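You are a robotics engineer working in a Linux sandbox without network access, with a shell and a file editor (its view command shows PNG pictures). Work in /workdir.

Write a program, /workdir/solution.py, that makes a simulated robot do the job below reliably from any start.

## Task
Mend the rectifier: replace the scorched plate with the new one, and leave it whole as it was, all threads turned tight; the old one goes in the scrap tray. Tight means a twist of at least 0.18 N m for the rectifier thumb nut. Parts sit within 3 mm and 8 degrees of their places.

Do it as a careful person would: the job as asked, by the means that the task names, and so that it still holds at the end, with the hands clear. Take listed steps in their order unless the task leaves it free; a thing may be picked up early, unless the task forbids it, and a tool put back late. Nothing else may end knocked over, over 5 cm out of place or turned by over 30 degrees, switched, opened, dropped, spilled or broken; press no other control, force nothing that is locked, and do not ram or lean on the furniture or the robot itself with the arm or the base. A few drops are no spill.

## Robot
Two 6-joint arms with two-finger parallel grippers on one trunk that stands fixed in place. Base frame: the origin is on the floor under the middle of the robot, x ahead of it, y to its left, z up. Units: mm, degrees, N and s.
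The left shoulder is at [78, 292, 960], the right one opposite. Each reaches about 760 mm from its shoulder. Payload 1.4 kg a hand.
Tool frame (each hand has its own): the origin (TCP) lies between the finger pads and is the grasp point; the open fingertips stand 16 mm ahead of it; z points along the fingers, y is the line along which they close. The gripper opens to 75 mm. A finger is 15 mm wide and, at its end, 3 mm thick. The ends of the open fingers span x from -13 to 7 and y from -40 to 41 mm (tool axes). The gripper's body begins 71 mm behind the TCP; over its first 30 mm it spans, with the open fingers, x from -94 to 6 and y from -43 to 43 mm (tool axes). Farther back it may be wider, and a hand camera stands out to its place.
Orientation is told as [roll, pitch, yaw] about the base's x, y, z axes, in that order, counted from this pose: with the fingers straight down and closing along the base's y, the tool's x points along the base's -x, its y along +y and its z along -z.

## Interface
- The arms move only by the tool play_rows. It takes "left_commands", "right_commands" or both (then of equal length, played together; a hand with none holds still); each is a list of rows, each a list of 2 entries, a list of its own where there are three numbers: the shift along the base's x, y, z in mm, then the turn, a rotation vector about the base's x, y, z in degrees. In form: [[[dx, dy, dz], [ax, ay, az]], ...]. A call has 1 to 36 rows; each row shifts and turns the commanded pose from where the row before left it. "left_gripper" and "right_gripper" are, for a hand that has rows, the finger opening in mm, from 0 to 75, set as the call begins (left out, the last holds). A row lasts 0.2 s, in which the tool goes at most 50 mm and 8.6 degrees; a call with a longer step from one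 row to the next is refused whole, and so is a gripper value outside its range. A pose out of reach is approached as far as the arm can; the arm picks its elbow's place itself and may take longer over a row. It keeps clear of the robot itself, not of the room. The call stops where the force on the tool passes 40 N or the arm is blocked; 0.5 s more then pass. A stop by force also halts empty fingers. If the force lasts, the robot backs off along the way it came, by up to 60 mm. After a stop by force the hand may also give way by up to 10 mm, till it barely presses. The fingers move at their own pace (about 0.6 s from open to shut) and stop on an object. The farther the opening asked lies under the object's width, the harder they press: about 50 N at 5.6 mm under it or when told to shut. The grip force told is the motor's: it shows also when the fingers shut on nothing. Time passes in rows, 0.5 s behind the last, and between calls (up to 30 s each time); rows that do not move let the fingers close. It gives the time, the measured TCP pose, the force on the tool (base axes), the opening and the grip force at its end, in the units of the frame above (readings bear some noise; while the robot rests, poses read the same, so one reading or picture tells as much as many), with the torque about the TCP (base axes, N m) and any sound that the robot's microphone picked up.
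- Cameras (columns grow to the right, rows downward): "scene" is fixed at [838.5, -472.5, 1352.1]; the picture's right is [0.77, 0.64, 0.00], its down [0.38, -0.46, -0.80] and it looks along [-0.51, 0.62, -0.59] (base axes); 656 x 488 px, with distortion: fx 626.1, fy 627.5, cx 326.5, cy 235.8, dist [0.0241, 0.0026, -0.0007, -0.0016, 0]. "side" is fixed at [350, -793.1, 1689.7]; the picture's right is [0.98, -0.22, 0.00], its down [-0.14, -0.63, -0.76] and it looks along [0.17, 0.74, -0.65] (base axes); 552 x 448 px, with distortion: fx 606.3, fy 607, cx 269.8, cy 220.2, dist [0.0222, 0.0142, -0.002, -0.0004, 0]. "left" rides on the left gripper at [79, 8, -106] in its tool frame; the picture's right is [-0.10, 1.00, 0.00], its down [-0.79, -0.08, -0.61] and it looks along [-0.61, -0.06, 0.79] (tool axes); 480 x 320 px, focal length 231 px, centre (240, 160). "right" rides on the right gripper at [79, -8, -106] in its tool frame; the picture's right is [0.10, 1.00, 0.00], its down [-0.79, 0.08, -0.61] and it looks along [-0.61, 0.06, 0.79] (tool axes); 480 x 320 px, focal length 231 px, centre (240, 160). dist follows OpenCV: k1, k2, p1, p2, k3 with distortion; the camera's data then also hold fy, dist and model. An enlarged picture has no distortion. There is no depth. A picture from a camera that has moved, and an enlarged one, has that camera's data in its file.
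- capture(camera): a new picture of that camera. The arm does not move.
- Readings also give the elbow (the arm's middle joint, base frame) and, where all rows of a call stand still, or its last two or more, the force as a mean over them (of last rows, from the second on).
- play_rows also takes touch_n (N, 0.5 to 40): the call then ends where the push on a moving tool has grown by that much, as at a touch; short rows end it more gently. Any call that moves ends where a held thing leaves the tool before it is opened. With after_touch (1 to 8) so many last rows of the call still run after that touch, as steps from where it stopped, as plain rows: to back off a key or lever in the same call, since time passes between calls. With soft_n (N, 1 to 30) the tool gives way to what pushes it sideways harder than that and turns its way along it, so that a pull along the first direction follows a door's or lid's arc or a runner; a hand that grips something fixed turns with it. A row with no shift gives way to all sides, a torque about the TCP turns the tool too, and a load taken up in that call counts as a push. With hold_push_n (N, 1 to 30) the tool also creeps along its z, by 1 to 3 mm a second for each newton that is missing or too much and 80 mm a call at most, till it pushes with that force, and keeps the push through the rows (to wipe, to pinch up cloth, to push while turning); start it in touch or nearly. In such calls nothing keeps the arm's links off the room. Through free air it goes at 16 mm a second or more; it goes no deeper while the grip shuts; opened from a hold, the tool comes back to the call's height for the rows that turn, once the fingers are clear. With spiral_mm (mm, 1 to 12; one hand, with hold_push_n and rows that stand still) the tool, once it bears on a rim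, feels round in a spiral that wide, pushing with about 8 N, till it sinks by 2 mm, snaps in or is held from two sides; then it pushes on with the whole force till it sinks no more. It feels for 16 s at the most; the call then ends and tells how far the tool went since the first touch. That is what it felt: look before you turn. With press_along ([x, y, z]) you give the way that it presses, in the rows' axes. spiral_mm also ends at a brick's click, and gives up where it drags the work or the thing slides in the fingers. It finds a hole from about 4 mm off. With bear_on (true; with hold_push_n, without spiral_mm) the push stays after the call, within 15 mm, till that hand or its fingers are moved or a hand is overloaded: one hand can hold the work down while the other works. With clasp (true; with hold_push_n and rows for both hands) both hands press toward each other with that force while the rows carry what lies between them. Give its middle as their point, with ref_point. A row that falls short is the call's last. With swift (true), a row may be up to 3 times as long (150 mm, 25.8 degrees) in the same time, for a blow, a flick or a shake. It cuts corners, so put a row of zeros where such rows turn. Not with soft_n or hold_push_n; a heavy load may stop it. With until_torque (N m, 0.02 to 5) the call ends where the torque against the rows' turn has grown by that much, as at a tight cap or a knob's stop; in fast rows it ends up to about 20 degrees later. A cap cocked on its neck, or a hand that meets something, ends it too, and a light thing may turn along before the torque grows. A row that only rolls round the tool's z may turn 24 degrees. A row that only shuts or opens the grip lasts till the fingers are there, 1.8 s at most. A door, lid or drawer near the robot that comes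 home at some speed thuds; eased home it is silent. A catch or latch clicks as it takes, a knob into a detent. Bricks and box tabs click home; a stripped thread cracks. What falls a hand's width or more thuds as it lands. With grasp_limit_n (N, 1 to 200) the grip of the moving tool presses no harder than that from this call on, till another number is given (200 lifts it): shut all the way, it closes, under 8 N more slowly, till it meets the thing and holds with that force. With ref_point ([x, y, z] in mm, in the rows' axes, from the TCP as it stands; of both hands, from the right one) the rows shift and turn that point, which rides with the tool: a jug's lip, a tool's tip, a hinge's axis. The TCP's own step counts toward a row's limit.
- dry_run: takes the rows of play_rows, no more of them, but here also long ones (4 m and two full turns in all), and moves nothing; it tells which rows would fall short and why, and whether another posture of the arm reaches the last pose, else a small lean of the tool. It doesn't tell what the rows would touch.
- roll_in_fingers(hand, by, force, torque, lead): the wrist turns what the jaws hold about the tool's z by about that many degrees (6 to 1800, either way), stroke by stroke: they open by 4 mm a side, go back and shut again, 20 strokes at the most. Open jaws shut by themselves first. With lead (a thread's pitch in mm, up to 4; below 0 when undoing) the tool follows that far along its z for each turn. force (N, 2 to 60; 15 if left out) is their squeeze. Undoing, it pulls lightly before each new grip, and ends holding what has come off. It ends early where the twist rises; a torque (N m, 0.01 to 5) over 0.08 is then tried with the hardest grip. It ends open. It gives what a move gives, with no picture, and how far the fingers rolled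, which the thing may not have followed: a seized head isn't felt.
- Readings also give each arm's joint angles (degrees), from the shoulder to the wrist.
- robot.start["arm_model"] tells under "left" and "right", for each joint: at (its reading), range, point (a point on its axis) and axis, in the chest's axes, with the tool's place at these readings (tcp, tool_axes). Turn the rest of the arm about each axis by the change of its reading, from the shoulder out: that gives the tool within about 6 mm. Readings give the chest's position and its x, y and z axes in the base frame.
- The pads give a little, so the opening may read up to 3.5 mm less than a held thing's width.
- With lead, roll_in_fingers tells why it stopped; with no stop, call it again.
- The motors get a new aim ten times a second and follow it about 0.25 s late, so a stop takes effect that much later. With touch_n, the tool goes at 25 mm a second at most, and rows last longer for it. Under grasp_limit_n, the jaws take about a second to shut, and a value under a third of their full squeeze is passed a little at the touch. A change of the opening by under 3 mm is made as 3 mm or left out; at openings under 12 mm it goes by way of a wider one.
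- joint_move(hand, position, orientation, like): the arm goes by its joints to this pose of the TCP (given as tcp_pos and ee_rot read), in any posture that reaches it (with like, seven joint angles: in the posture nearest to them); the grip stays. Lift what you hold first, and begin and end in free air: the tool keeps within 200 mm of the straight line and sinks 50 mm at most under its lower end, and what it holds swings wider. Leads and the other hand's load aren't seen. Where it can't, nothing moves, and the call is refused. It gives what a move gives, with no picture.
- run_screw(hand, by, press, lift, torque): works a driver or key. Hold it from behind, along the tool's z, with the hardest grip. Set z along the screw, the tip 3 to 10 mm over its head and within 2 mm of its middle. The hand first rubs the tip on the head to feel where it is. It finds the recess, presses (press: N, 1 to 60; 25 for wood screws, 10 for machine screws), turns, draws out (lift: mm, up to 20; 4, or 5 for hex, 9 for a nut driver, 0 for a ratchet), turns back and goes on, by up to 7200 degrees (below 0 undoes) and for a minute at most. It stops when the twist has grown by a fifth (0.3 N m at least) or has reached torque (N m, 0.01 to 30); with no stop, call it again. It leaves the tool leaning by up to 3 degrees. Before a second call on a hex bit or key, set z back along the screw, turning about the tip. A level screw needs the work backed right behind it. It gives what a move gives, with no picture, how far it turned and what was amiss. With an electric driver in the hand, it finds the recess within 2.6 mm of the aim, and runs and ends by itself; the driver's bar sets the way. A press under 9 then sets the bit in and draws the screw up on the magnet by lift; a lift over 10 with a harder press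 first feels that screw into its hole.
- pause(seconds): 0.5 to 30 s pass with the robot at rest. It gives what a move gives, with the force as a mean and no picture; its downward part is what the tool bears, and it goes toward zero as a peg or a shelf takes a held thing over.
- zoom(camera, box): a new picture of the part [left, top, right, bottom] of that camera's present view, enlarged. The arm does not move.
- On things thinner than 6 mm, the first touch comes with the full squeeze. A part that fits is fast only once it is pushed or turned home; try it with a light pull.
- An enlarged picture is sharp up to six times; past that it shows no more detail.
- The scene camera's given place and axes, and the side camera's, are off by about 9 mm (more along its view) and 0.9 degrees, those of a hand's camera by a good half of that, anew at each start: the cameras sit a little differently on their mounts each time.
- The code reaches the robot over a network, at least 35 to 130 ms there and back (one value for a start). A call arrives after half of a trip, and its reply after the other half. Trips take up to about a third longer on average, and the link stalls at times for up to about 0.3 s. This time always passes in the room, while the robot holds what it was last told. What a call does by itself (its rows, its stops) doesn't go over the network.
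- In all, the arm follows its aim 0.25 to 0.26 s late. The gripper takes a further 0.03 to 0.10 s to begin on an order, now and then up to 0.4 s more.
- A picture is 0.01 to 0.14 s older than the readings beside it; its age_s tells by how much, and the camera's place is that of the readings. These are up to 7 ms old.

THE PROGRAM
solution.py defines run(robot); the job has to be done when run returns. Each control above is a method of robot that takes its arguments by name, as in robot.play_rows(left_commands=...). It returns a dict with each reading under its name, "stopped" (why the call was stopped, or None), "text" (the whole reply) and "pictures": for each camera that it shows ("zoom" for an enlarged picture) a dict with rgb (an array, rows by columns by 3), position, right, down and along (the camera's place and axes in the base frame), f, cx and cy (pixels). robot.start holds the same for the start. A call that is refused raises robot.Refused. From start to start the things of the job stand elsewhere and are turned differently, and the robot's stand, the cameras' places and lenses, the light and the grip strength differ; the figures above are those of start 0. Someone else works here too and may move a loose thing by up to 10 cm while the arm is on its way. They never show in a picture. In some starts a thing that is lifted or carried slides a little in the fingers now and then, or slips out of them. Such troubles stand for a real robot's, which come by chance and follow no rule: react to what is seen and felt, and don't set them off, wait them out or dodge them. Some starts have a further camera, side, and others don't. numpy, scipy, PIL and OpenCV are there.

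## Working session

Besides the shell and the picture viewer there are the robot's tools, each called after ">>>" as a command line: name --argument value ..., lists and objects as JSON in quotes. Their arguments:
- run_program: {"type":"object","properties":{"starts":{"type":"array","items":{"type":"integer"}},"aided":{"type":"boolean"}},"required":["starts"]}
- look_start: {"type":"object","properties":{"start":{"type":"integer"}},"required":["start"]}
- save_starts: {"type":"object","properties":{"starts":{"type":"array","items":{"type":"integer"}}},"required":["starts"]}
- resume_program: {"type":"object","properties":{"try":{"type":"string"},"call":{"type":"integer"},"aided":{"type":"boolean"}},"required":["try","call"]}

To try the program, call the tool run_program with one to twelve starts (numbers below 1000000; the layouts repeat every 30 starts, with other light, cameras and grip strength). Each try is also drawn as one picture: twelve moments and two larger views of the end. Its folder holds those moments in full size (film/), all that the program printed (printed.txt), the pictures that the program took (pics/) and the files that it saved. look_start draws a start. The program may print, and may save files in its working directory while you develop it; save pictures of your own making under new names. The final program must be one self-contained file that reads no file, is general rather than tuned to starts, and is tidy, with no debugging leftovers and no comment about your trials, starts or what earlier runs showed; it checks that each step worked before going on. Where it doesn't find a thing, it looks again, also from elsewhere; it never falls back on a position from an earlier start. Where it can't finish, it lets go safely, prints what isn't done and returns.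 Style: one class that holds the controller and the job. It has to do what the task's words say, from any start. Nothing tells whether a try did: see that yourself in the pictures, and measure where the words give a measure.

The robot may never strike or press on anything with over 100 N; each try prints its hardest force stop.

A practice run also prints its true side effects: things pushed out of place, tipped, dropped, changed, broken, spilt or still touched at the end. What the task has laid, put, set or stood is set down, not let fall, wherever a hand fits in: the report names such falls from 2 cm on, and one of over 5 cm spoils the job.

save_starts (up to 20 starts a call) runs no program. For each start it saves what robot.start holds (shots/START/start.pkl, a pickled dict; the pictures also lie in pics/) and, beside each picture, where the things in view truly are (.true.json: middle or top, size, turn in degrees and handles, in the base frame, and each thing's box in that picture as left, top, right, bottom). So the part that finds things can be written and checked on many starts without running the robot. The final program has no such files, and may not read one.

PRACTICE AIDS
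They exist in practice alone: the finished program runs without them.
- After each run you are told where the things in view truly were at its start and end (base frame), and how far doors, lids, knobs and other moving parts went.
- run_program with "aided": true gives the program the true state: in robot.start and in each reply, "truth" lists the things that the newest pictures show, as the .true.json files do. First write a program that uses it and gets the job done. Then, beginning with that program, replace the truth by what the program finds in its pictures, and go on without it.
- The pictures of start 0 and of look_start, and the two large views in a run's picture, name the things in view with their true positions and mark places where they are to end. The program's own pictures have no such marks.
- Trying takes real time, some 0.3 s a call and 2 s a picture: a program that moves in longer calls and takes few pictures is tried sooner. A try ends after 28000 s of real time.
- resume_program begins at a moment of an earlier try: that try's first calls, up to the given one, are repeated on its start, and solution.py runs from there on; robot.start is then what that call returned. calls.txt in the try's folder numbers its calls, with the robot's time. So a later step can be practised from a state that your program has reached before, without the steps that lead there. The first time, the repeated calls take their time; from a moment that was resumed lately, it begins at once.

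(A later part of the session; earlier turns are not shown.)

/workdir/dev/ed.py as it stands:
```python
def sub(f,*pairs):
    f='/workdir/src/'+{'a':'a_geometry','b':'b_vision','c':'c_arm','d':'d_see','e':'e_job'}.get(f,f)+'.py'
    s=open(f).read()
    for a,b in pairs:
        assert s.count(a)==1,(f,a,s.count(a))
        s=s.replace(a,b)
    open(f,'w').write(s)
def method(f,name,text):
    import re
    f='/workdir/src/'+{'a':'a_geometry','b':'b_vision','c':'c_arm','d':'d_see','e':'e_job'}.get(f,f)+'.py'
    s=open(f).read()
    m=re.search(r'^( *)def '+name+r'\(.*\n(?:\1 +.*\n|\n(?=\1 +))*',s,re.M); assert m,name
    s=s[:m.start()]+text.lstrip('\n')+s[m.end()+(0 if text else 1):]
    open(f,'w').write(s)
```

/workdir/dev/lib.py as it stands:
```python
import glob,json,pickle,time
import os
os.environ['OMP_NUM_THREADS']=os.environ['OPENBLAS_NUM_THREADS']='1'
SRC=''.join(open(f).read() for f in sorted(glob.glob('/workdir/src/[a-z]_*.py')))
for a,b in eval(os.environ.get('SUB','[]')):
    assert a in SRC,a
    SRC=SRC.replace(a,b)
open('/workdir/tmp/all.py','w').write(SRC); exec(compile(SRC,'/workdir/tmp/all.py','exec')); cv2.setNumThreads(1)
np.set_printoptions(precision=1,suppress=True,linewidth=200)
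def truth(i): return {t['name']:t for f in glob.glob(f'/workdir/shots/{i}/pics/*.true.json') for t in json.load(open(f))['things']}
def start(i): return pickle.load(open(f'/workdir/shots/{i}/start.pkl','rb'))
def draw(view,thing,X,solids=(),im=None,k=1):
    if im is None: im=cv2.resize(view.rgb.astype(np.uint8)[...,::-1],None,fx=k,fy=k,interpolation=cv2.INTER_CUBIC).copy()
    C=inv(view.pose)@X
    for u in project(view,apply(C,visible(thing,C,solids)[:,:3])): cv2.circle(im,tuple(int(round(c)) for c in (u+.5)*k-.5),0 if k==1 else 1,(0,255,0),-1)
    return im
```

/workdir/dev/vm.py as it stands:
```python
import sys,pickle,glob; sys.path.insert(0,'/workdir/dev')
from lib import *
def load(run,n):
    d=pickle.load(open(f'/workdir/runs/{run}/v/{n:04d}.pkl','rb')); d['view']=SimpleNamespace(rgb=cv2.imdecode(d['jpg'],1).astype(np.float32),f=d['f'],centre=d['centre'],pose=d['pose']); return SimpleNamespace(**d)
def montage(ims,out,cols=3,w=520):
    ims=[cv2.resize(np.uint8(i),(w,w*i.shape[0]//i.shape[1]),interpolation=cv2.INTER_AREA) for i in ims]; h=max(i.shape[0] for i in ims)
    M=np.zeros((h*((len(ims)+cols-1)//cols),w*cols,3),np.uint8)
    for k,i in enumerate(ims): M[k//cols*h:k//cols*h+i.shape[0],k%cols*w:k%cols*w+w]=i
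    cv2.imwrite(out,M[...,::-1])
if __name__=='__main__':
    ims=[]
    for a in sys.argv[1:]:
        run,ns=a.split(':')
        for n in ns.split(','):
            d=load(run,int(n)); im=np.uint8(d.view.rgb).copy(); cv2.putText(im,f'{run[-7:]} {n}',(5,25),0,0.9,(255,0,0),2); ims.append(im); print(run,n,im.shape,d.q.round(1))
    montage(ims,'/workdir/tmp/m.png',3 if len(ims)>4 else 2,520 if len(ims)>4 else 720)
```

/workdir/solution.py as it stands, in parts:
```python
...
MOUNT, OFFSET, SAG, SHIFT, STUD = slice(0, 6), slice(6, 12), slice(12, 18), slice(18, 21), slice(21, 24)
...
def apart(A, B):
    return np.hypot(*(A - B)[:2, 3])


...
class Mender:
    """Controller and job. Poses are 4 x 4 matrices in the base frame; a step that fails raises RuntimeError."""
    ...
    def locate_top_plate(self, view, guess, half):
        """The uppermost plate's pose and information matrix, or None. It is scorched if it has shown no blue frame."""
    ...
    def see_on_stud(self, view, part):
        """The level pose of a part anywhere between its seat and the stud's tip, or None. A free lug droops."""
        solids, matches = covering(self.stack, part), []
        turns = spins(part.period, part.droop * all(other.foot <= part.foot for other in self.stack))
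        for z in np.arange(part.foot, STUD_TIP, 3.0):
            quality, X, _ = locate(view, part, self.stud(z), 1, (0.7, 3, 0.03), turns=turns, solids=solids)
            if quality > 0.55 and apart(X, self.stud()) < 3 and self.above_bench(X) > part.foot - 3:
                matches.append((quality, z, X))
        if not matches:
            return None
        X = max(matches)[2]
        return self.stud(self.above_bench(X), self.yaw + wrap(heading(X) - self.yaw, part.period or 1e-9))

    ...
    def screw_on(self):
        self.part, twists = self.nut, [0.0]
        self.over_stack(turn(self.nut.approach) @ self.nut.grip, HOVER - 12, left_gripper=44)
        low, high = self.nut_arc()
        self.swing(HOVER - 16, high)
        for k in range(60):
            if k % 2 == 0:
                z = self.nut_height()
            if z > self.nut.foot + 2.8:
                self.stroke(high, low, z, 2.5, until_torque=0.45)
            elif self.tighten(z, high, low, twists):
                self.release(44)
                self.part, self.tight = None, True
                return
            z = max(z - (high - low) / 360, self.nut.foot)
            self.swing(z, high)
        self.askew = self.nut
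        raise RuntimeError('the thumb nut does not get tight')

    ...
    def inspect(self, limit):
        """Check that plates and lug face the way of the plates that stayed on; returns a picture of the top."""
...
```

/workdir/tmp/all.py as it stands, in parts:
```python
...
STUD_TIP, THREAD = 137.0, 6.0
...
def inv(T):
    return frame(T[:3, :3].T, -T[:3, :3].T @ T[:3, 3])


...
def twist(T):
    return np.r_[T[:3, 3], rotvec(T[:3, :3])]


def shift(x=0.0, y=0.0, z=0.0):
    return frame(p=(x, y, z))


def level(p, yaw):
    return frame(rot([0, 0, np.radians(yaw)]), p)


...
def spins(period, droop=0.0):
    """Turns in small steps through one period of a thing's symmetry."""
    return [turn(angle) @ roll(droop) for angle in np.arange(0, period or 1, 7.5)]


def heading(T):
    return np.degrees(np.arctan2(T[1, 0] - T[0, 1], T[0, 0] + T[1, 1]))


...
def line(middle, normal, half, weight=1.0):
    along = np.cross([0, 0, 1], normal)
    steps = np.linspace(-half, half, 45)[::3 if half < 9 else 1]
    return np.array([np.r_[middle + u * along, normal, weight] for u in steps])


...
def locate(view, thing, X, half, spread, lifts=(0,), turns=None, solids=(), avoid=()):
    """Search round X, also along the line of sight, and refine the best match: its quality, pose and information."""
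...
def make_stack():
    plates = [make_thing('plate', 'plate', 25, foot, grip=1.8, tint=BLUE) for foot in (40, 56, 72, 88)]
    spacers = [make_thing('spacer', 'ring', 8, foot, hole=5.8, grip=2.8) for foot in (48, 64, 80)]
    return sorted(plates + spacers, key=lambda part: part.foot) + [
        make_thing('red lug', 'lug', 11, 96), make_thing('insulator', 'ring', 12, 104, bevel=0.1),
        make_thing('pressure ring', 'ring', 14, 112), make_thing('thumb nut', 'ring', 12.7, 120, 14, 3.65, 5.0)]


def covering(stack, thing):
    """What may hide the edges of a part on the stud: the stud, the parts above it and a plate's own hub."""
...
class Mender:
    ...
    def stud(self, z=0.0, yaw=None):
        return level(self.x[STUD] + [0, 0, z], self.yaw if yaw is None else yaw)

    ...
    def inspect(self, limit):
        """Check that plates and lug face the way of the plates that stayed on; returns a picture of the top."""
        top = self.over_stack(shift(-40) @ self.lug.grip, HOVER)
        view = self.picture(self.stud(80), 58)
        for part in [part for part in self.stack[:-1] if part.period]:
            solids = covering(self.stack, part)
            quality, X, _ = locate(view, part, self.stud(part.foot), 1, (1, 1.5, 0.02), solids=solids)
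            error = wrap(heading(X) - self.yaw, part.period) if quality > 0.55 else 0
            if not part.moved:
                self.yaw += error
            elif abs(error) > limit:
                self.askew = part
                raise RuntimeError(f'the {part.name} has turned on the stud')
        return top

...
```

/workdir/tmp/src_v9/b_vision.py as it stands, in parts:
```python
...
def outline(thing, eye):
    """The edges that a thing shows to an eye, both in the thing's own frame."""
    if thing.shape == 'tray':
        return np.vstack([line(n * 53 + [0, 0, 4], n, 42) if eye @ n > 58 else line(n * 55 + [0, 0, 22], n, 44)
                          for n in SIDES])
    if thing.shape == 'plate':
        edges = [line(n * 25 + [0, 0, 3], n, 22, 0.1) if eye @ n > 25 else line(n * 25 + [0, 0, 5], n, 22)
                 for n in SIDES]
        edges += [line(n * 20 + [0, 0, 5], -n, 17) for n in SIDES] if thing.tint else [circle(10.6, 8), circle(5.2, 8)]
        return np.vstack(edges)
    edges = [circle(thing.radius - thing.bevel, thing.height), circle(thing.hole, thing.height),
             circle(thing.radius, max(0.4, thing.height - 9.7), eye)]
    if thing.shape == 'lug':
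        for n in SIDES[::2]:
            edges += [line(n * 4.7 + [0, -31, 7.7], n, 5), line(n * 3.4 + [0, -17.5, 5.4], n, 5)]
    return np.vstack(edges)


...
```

```bash
cd /workdir && python - <<'E'
import sys; sys.path.insert(0,'/workdir/dev')
from ed import *
sub('b',("""        edges = [line(n * 25 + [0, 0, 3], n, 22, 0.1) if eye @ n > 25 else line(n * 25 + [0, 0, 5], n, 22)
""","""        near = 0.1 if thing.tint else 1.0  # a blue plate's near edges merge with the plates below it
        edges = [line(n * 25 + [0, 0, 3], n, 22, near) if eye @ n > 25 else line(n * 25 + [0, 0, 5], n, 22)
"""))
sub('e',("""            quality, X, _ = locate(view, part, self.stud(part.foot), 1, (1, 1.5, 0.02), solids=solids)
""","""            matches = [locate(view, part, self.stud(part.foot), 1, (1, 1.5, 0.02), turns=turns, solids=solids)
                       for turns in (spins(0), spins(part.period))]
            quality, X, _ = max(matches, key=lambda match: match[0])
"""))
E
cat > tmp/g12.py <<'E'
import sys; sys.path.insert(0,'/workdir/dev'); sys.path.insert(0,'/workdir/tmp')
from lib import *
from vm import load
import re
res={}; t0=time.time()
def best(d,st,part,S,top):
    b=0; solids=covering(st,part)
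    turns=spins(part.period,part.droop) if part.period else spins(0)
    if part.shape=='lug': turns=turns[:2]+turns[-1:] if top<20 else turns[::2]
    for z in np.arange(part.foot,min(STUD_TIP,part.foot+top),3.):
        q,X,_=locate(d.view,part,S@shift(z=z),1,(.7,3,.03),turns=turns,solids=solids); D=(inv(S)@X)[:3,3]
        if np.hypot(*D[:2])<3 and D[2]>part.foot-3: b=max(b,q)
    return round(100*b)
for run in sorted(glob.glob('runs/038_*')+glob.glob('runs/040_*'))[int(sys.argv[1])::2]:
    if '244' in run or time.time()-t0>400: continue
    L=open(run+'/printed.txt').read().split('\n'); R=run[5:]; seen=set(); phase='apart'
    for l in L:
        if 'put_together' in l: phase='together'
        if 'see_on_stud view' not in l: continue
        d=load(R,int(l.split()[0])); n=len(d.stack)
        if (phase,n) in seen or d.stack[-1] not in l: continue
        seen.add((phase,n)); full=make_stack(); st=full[:n]
        if phase=='apart': full[4].tint=None
        p=[a for a in st if a.shape=='plate'][-1]
        P=locate(d.view,p,d.stud@shift(z=p.foot),4,(20,20,.1),(0,),turns=spins(0),solids=covering(st,p))[1]
        S=level(P[:3,3]-[0,0,p.foot],heading(P))
        if st[-1].shape!='plate': res.setdefault((st[-1].name,phase,'there'),[]).append(best(d,st,st[-1],S,9))
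        if n<11 and phase=='together' and full[n].shape=='ring': res.setdefault((full[n].name,phase,'absent'),[]).append(best(d,full[:n+1],full[n],S,60))
        if n==7 and phase=='together': res.setdefault((full[n].name,phase,'absent'),[]).append(best(d,full[:n+1],full[n],S,21))
pickle.dump(res,open(f'tmp/g12_{sys.argv[1]}.pkl','wb'))
E
(timeout 520 python tmp/g12.py 0 & sleep 3; timeout 520 python tmp/g12.py 1; wait); python - <<'E'
import pickle
a,b=[pickle.load(open(f'/workdir/tmp/g12_{i}.pkl','rb')) for i in (0,1)]
for k in sorted(a): print(k,sorted(a[k]+b.get(k,[])))
E
```

```text
('insulator', 'apart', 'there') [84, 84, 85, 85, 85, 86, 87, 87, 87, 88, 88, 88, 88, 88, 88, 89, 89, 89, 90, 90, 90, 90, 91]
('insulator', 'together', 'absent') [18, 19, 20, 20, 20, 20, 21, 22, 23, 24, 24, 26, 26, 26, 26, 28, 28, 29, 29, 30, 33, 35]
('insulator', 'together', 'there') [72, 73, 73, 74, 76, 76, 76, 77, 77, 78, 78, 80, 80, 80, 82, 82, 82, 82, 83, 84, 87, 90]
('pressure ring', 'apart', 'there') [78, 78, 78, 79, 79, 79, 80, 80, 80, 80, 80, 80, 81, 81, 81, 81, 82, 82, 83, 83, 83, 85, 86]
('pressure ring', 'together', 'absent') [15, 16, 16, 17, 17, 17, 18, 19, 19, 19, 20, 21, 22, 22, 23, 23, 23, 24, 26, 27, 29, 32]
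('pressure ring', 'together', 'there') [75, 75, 78, 78, 79, 79, 79, 79, 80, 81, 81, 81, 82, 82, 82, 82, 82, 82, 83, 84, 84, 85]
('red lug', 'apart', 'there') [54, 73, 77, 77, 78, 78, 78, 78, 79, 79, 79, 80, 80, 80, 80, 80, 80, 81, 82, 82, 82, 84, 85]
('red lug', 'together', 'absent') [22, 23, 26, 27, 27, 27, 27, 27, 28, 28, 28, 28, 29, 29, 30, 30, 32, 32, 35, 35, 36, 38]
('red lug', 'together', 'there') [65, 67, 68, 68, 70, 71, 71, 71, 72, 72, 72, 73, 74, 74, 75, 75, 75, 77, 77, 78, 79, 80]
('spacer', 'apart', 'there') [55, 55, 55, 57, 58, 59, 59, 60, 60, 60, 60, 61, 61, 61, 62, 62, 62, 62, 63, 64, 65, 66, 69]
('spacer', 'together', 'absent') [18, 23, 24, 25, 27, 27, 27, 28, 28, 29, 31, 31, 31, 31, 32, 33, 34, 34, 35, 35, 39, 40]
('spacer', 'together', 'there') [63, 64, 66, 67, 68, 69, 70, 72, 72, 72, 72, 73, 73, 74, 74, 75, 75, 75, 75, 76, 76, 77]
('thumb nut', 'apart', 'there') [71, 73, 76, 76, 76, 77, 77, 77, 77, 79, 79, 80, 80, 81, 81, 81, 81, 82, 82, 83, 83, 83, 85]
('thumb nut', 'together', 'absent') [11, 11, 12, 12, 12, 13, 14, 15, 15, 16, 16, 16, 17, 17, 18, 19, 20, 21, 21, 24, 25, 29]
('thumb nut', 'together', 'there') [63, 63, 65, 65, 67, 67, 68, 71, 71, 72, 73, 74, 74, 75, 76, 76, 76, 77, 78, 79, 79, 81]
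```

```bash
cd /workdir && python - <<'E'
import sys; sys.path.insert(0,'/workdir/dev')
from ed import *
sub('d',("            if quality > 0.55 and apart(X, self.stud()) < 3","            if quality > 0.49 and apart(X, self.stud()) < 3"))
sub('e',("""                self.part, self.tight = None, True
""","""                self.part, self.tight = None, True
                print(f'The thumb nut is tight: the twist read up to {max(twists[-12:]):.2f} N m.')
"""))
E
awk 'length>120{print FILENAME": "FNR}' src/*.py; diff -r tmp/src_v9 src
cat > tmp/g13.py <<'E'
import sys; sys.path.insert(0,'/workdir/dev'); sys.path.insert(0,'/workdir/tmp')
from lib import *
from vm import load
# the changed methods, run on saved views
for run in ('038_start172','040_start259','040_start243'):
    L=open(f'runs/{run}/printed.txt').read().split('\n')
    for l in [l for l in L if 'insp red' in l]:
        d=load(run,int(l.split()[0])); m=Mender(SimpleNamespace(start=start(4),Refused=KeyError)); m.stack=m.stack[:len(d.stack)]
        for p in m.stack[4:]: p.moved=True
        m.x[STUD]=d.stud[:3,3]; m.yaw=heading(d.stud); m.over_stack=lambda *a: 'top'; m.picture=lambda *a: d.view
        try: print(run,l.split()[0],l.split()[-2],m.inspect(5))
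        except RuntimeError as e: print(run,l.split()[0],l.split()[-2],e)
    l=next(l for l in L if 'see_on_stud view spacer' in l); d=load(run,int(l.split()[0])); m=Mender(SimpleNamespace(start=start(4),Refused=KeyError)); m.stack=m.stack[:6]
    X,H=m.locate_top_plate(d.view,d.stud@shift(z=72),4); m.x[STUD]=X[:3,3]-[0,0,72]; m.yaw=heading(X)
    print(m.stack[4].tint,m.stack[4].sound,(inv(d.stud)@X)[:3,3],(inv(m.stud())@m.see_on_stud(d.view,m.stack[5]))[:3,3])
E
python tmp/g13.py && cat src/[a-z]_*.py > solution.py && python -m py_compile solution.py && cp solution.py tmp/final_v10.py && cp -r src tmp/src_v10 && grep -n -E 'pickle|open\(|harness|truth' solution.py; wc -l solution.py
```

```text
diff -r tmp/src_v9/b_vision.py src/b_vision.py
21c21,22
<         edges = [line(n * 25 + [0, 0, 3], n, 22, 0.1) if eye @ n > 25 else line(n * 25 + [0, 0, 5], n, 22)
---
>         near = 0.1 if thing.tint else 1.0  # a blue plate's near edges merge with the plates below it
>         edges = [line(n * 25 + [0, 0, 3], n, 22, near) if eye @ n > 25 else line(n * 25 + [0, 0, 5], n, 22)
diff -r tmp/src_v9/d_see.py src/d_see.py
163c163
<             if quality > 0.55 and apart(X, self.stud()) < 3 and self.above_bench(X) > part.foot - 3:
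---
>             if quality > 0.49 and apart(X, self.stud()) < 3 and self.above_bench(X) > part.foot - 3:
diff -r tmp/src_v9/e_job.py src/e_job.py
339a340
>                 print(f'The thumb nut is tight: the twist read up to {max(twists[-12:]):.2f} N m.')
416c417,419
<             quality, X, _ = locate(view, part, self.stud(part.foot), 1, (1, 1.5, 0.02), solids=solids)
---
>             matches = [locate(view, part, self.stud(part.foot), 1, (1, 1.5, 0.02), turns=turns, solids=solids)
>                        for turns in (spins(0), spins(part.period))]
>             quality, X, _ = max(matches, key=lambda match: match[0])
038_start172 406 -0.9 top
038_start172 581 -8.4 the plate has turned on the stud
None False [ 0.7  1.2 71.2] [ 0.  0. 80.]
040_start259 331 -0.8 top
040_start259 474 -0.8 top
None False [ 0.5  2.1 71.1] [ 0.   0.  79.8]
040_start243 290 -0.6 top
040_start243 437 -1.1 top
None False [ 4.4  2.1 70.1] [ 0.   0.  82.1]
1404 solution.py
```

```bash
cd /workdir && grep -E ' stack \[|see_on_stud' runs/040_start243/printed.txt | sed -n '22,42p' | cut -c1-130; cat > tmp/g14.py <<'E'
import sys; sys.path.insert(0,'/workdir/dev'); sys.path.insert(0,'/workdir/tmp')
from lib import *
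from vm import load,montage
ims=[]; G=load('040_start243',159).stud
for n in (159,160,162,163):
    try: d=load('040_start243',n)
    except Exception: continue
    st=make_stack()[:6]; p=st[4]; p.tint=None
    q,X,H=locate(d.view,p,G@shift(z=72),4,(20,20,.1),np.linspace(-1.6,1.6,5),solids=covering(st,p))
    print(n,round(q,2),(inv(G)@X)[:3,3],np.degrees(twist(inv(G)@X)[3:]),'stud then',(inv(G)@d.stud)[:3,3],[ (t['name'],t['centre']) for t in d.truth if 'scorch' in t['name']])
    ims.append(draw(d.view,p,X,covering(st,p),k=3)[...,::-1])
montage(ims,'/workdir/tmp/m.png',2,800)
E
python tmp/g14.py
```

```text
 107  279.8       stack [478.3 208.3 741.9] d [ 0.   0.4 -0.2] fix [-0.1 -0.2  0.7] yaw -45.3 (-1, 0, 1) q=0.93
 107  279.8       < see_on_stud view pressure ring -> S[  0.    0.  111.1]y-0 
 109  282.9       stack [478.3 207.7 741.8] d [ 0.  -0.6 -0.1] fix [-0.1  0.3  1.1] yaw -45.4 (-1, 0, 1) q=0.87
 120  306.4       stack [478.3 208.5 741.8] d [-0.   0.8 -0. ] fix [ 0.  -0.4  0.2] yaw -45.3 (-1, 0, 1) q=0.93
 120  306.4       < see_on_stud view insulator -> S[  0.    0.  104.5]y-0 
 122  309.5       stack [478.4 208.5 741.6] d [ 0.1  0.1 -0.2] fix [-0.1 -0.   0.7] yaw -45.3 (-1, 0, 1) q=0.88
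 131  328.2       stack [477.7 207.8 741.6] d [-0.7 -0.8  0. ] fix [ 0.3  0.4 -0.4] yaw -45.6 (-1, 0, 1) q=0.93
 131  328.2       < see_on_stud view red lug -> S[ 0.   0.  96.8]y3 
 133  335.6       stack [477.6 207.9 741.8] d [-0.1  0.1  0.2] fix [ 0.1 -0.  -0.7] yaw -45.5 (-1, 0, 1) q=0.90
 143  355.9       stack [477.6 208.5 741.8] d [-0.   0.6  0. ] fix [-0.  -0.3 -0.4] yaw -45.1 (-1, 0, 1) q=0.94
 143  355.9       < see_on_stud view plate -> S[ 0.   0.  88.2]y0 
 145  362.5       stack [477.6 208.2 741.8] d [-0.  -0.3 -0. ] fix [0.  0.2 0. ] yaw -45.3 (-1, 0, 1) q=0.93
 159  392.8       stack [473.4 208.6 741.4] d [-4.2  0.4 -0.4] fix [ 0.8  0.1 -4. ] yaw -46.1 None q=0.82
 160  392.8       stack [472.6 208.7 741.1] d [-0.8  0.1 -0.3] fix [ 0.3  0.1 -3.7] yaw -46.1 None q=0.82
 160  392.8       < see_on_stud view spacer -> S[ 0.   0.  79.8]y0 
 162  399.0       stack [473.8 207.8 741.1] d [ 1.2 -0.8 -0.1] fix [-0.7  0.4 -0.8] yaw -45.4 None q=0.82
 171  418.4       stack [476.3 208.1 741.1] d [2.5 0.2 0. ] fix [-0.9 -0.1  0.5] yaw -45.4 None q=0.88
 171  418.4       < see_on_stud view scorched plate -> S[ 0.   0.  72.2]y0 
 173  425.3       stack [476.6 208.2 741. ] d [ 0.3  0.1 -0.1] fix [-0.2 -0.1  0.7] yaw -45.1 None q=0.73
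 192  462.6       stack [476.6 207.9 741. ] d [ 0.  -0.3  0. ] fix [ 0.   0.1 -0.6] yaw -45.4 (-1, 0, 1) q=0.92
 203  480.7       stack [476.7 207.9 741. ] d [ 0.1 -0.   0. ] fix [-0.1  0.  -0.5] yaw -45.4 (-1, 0, 1) q=0.91
159 0.83 [ 1.7 -0.3 70.5] [-0.1  0.9  0.1] stud then [0. 0. 0.] [('scorched plate', [477.0, 209.0, 815.0])]
160 0.84 [ 1.2 -0.6 69.7] [-0.   1.   0.1] stud then [-3.2 -2.7 -0.4] [('scorched plate', [477.0, 209.0, 815.0])]
162 0.83 [ 1.5 -0.9 69.8] [ 0.   0.4 -0. ] stud then [-3.9 -3.2 -0.7] [('scorched plate', [477.0, 209.0, 815.0])]
```

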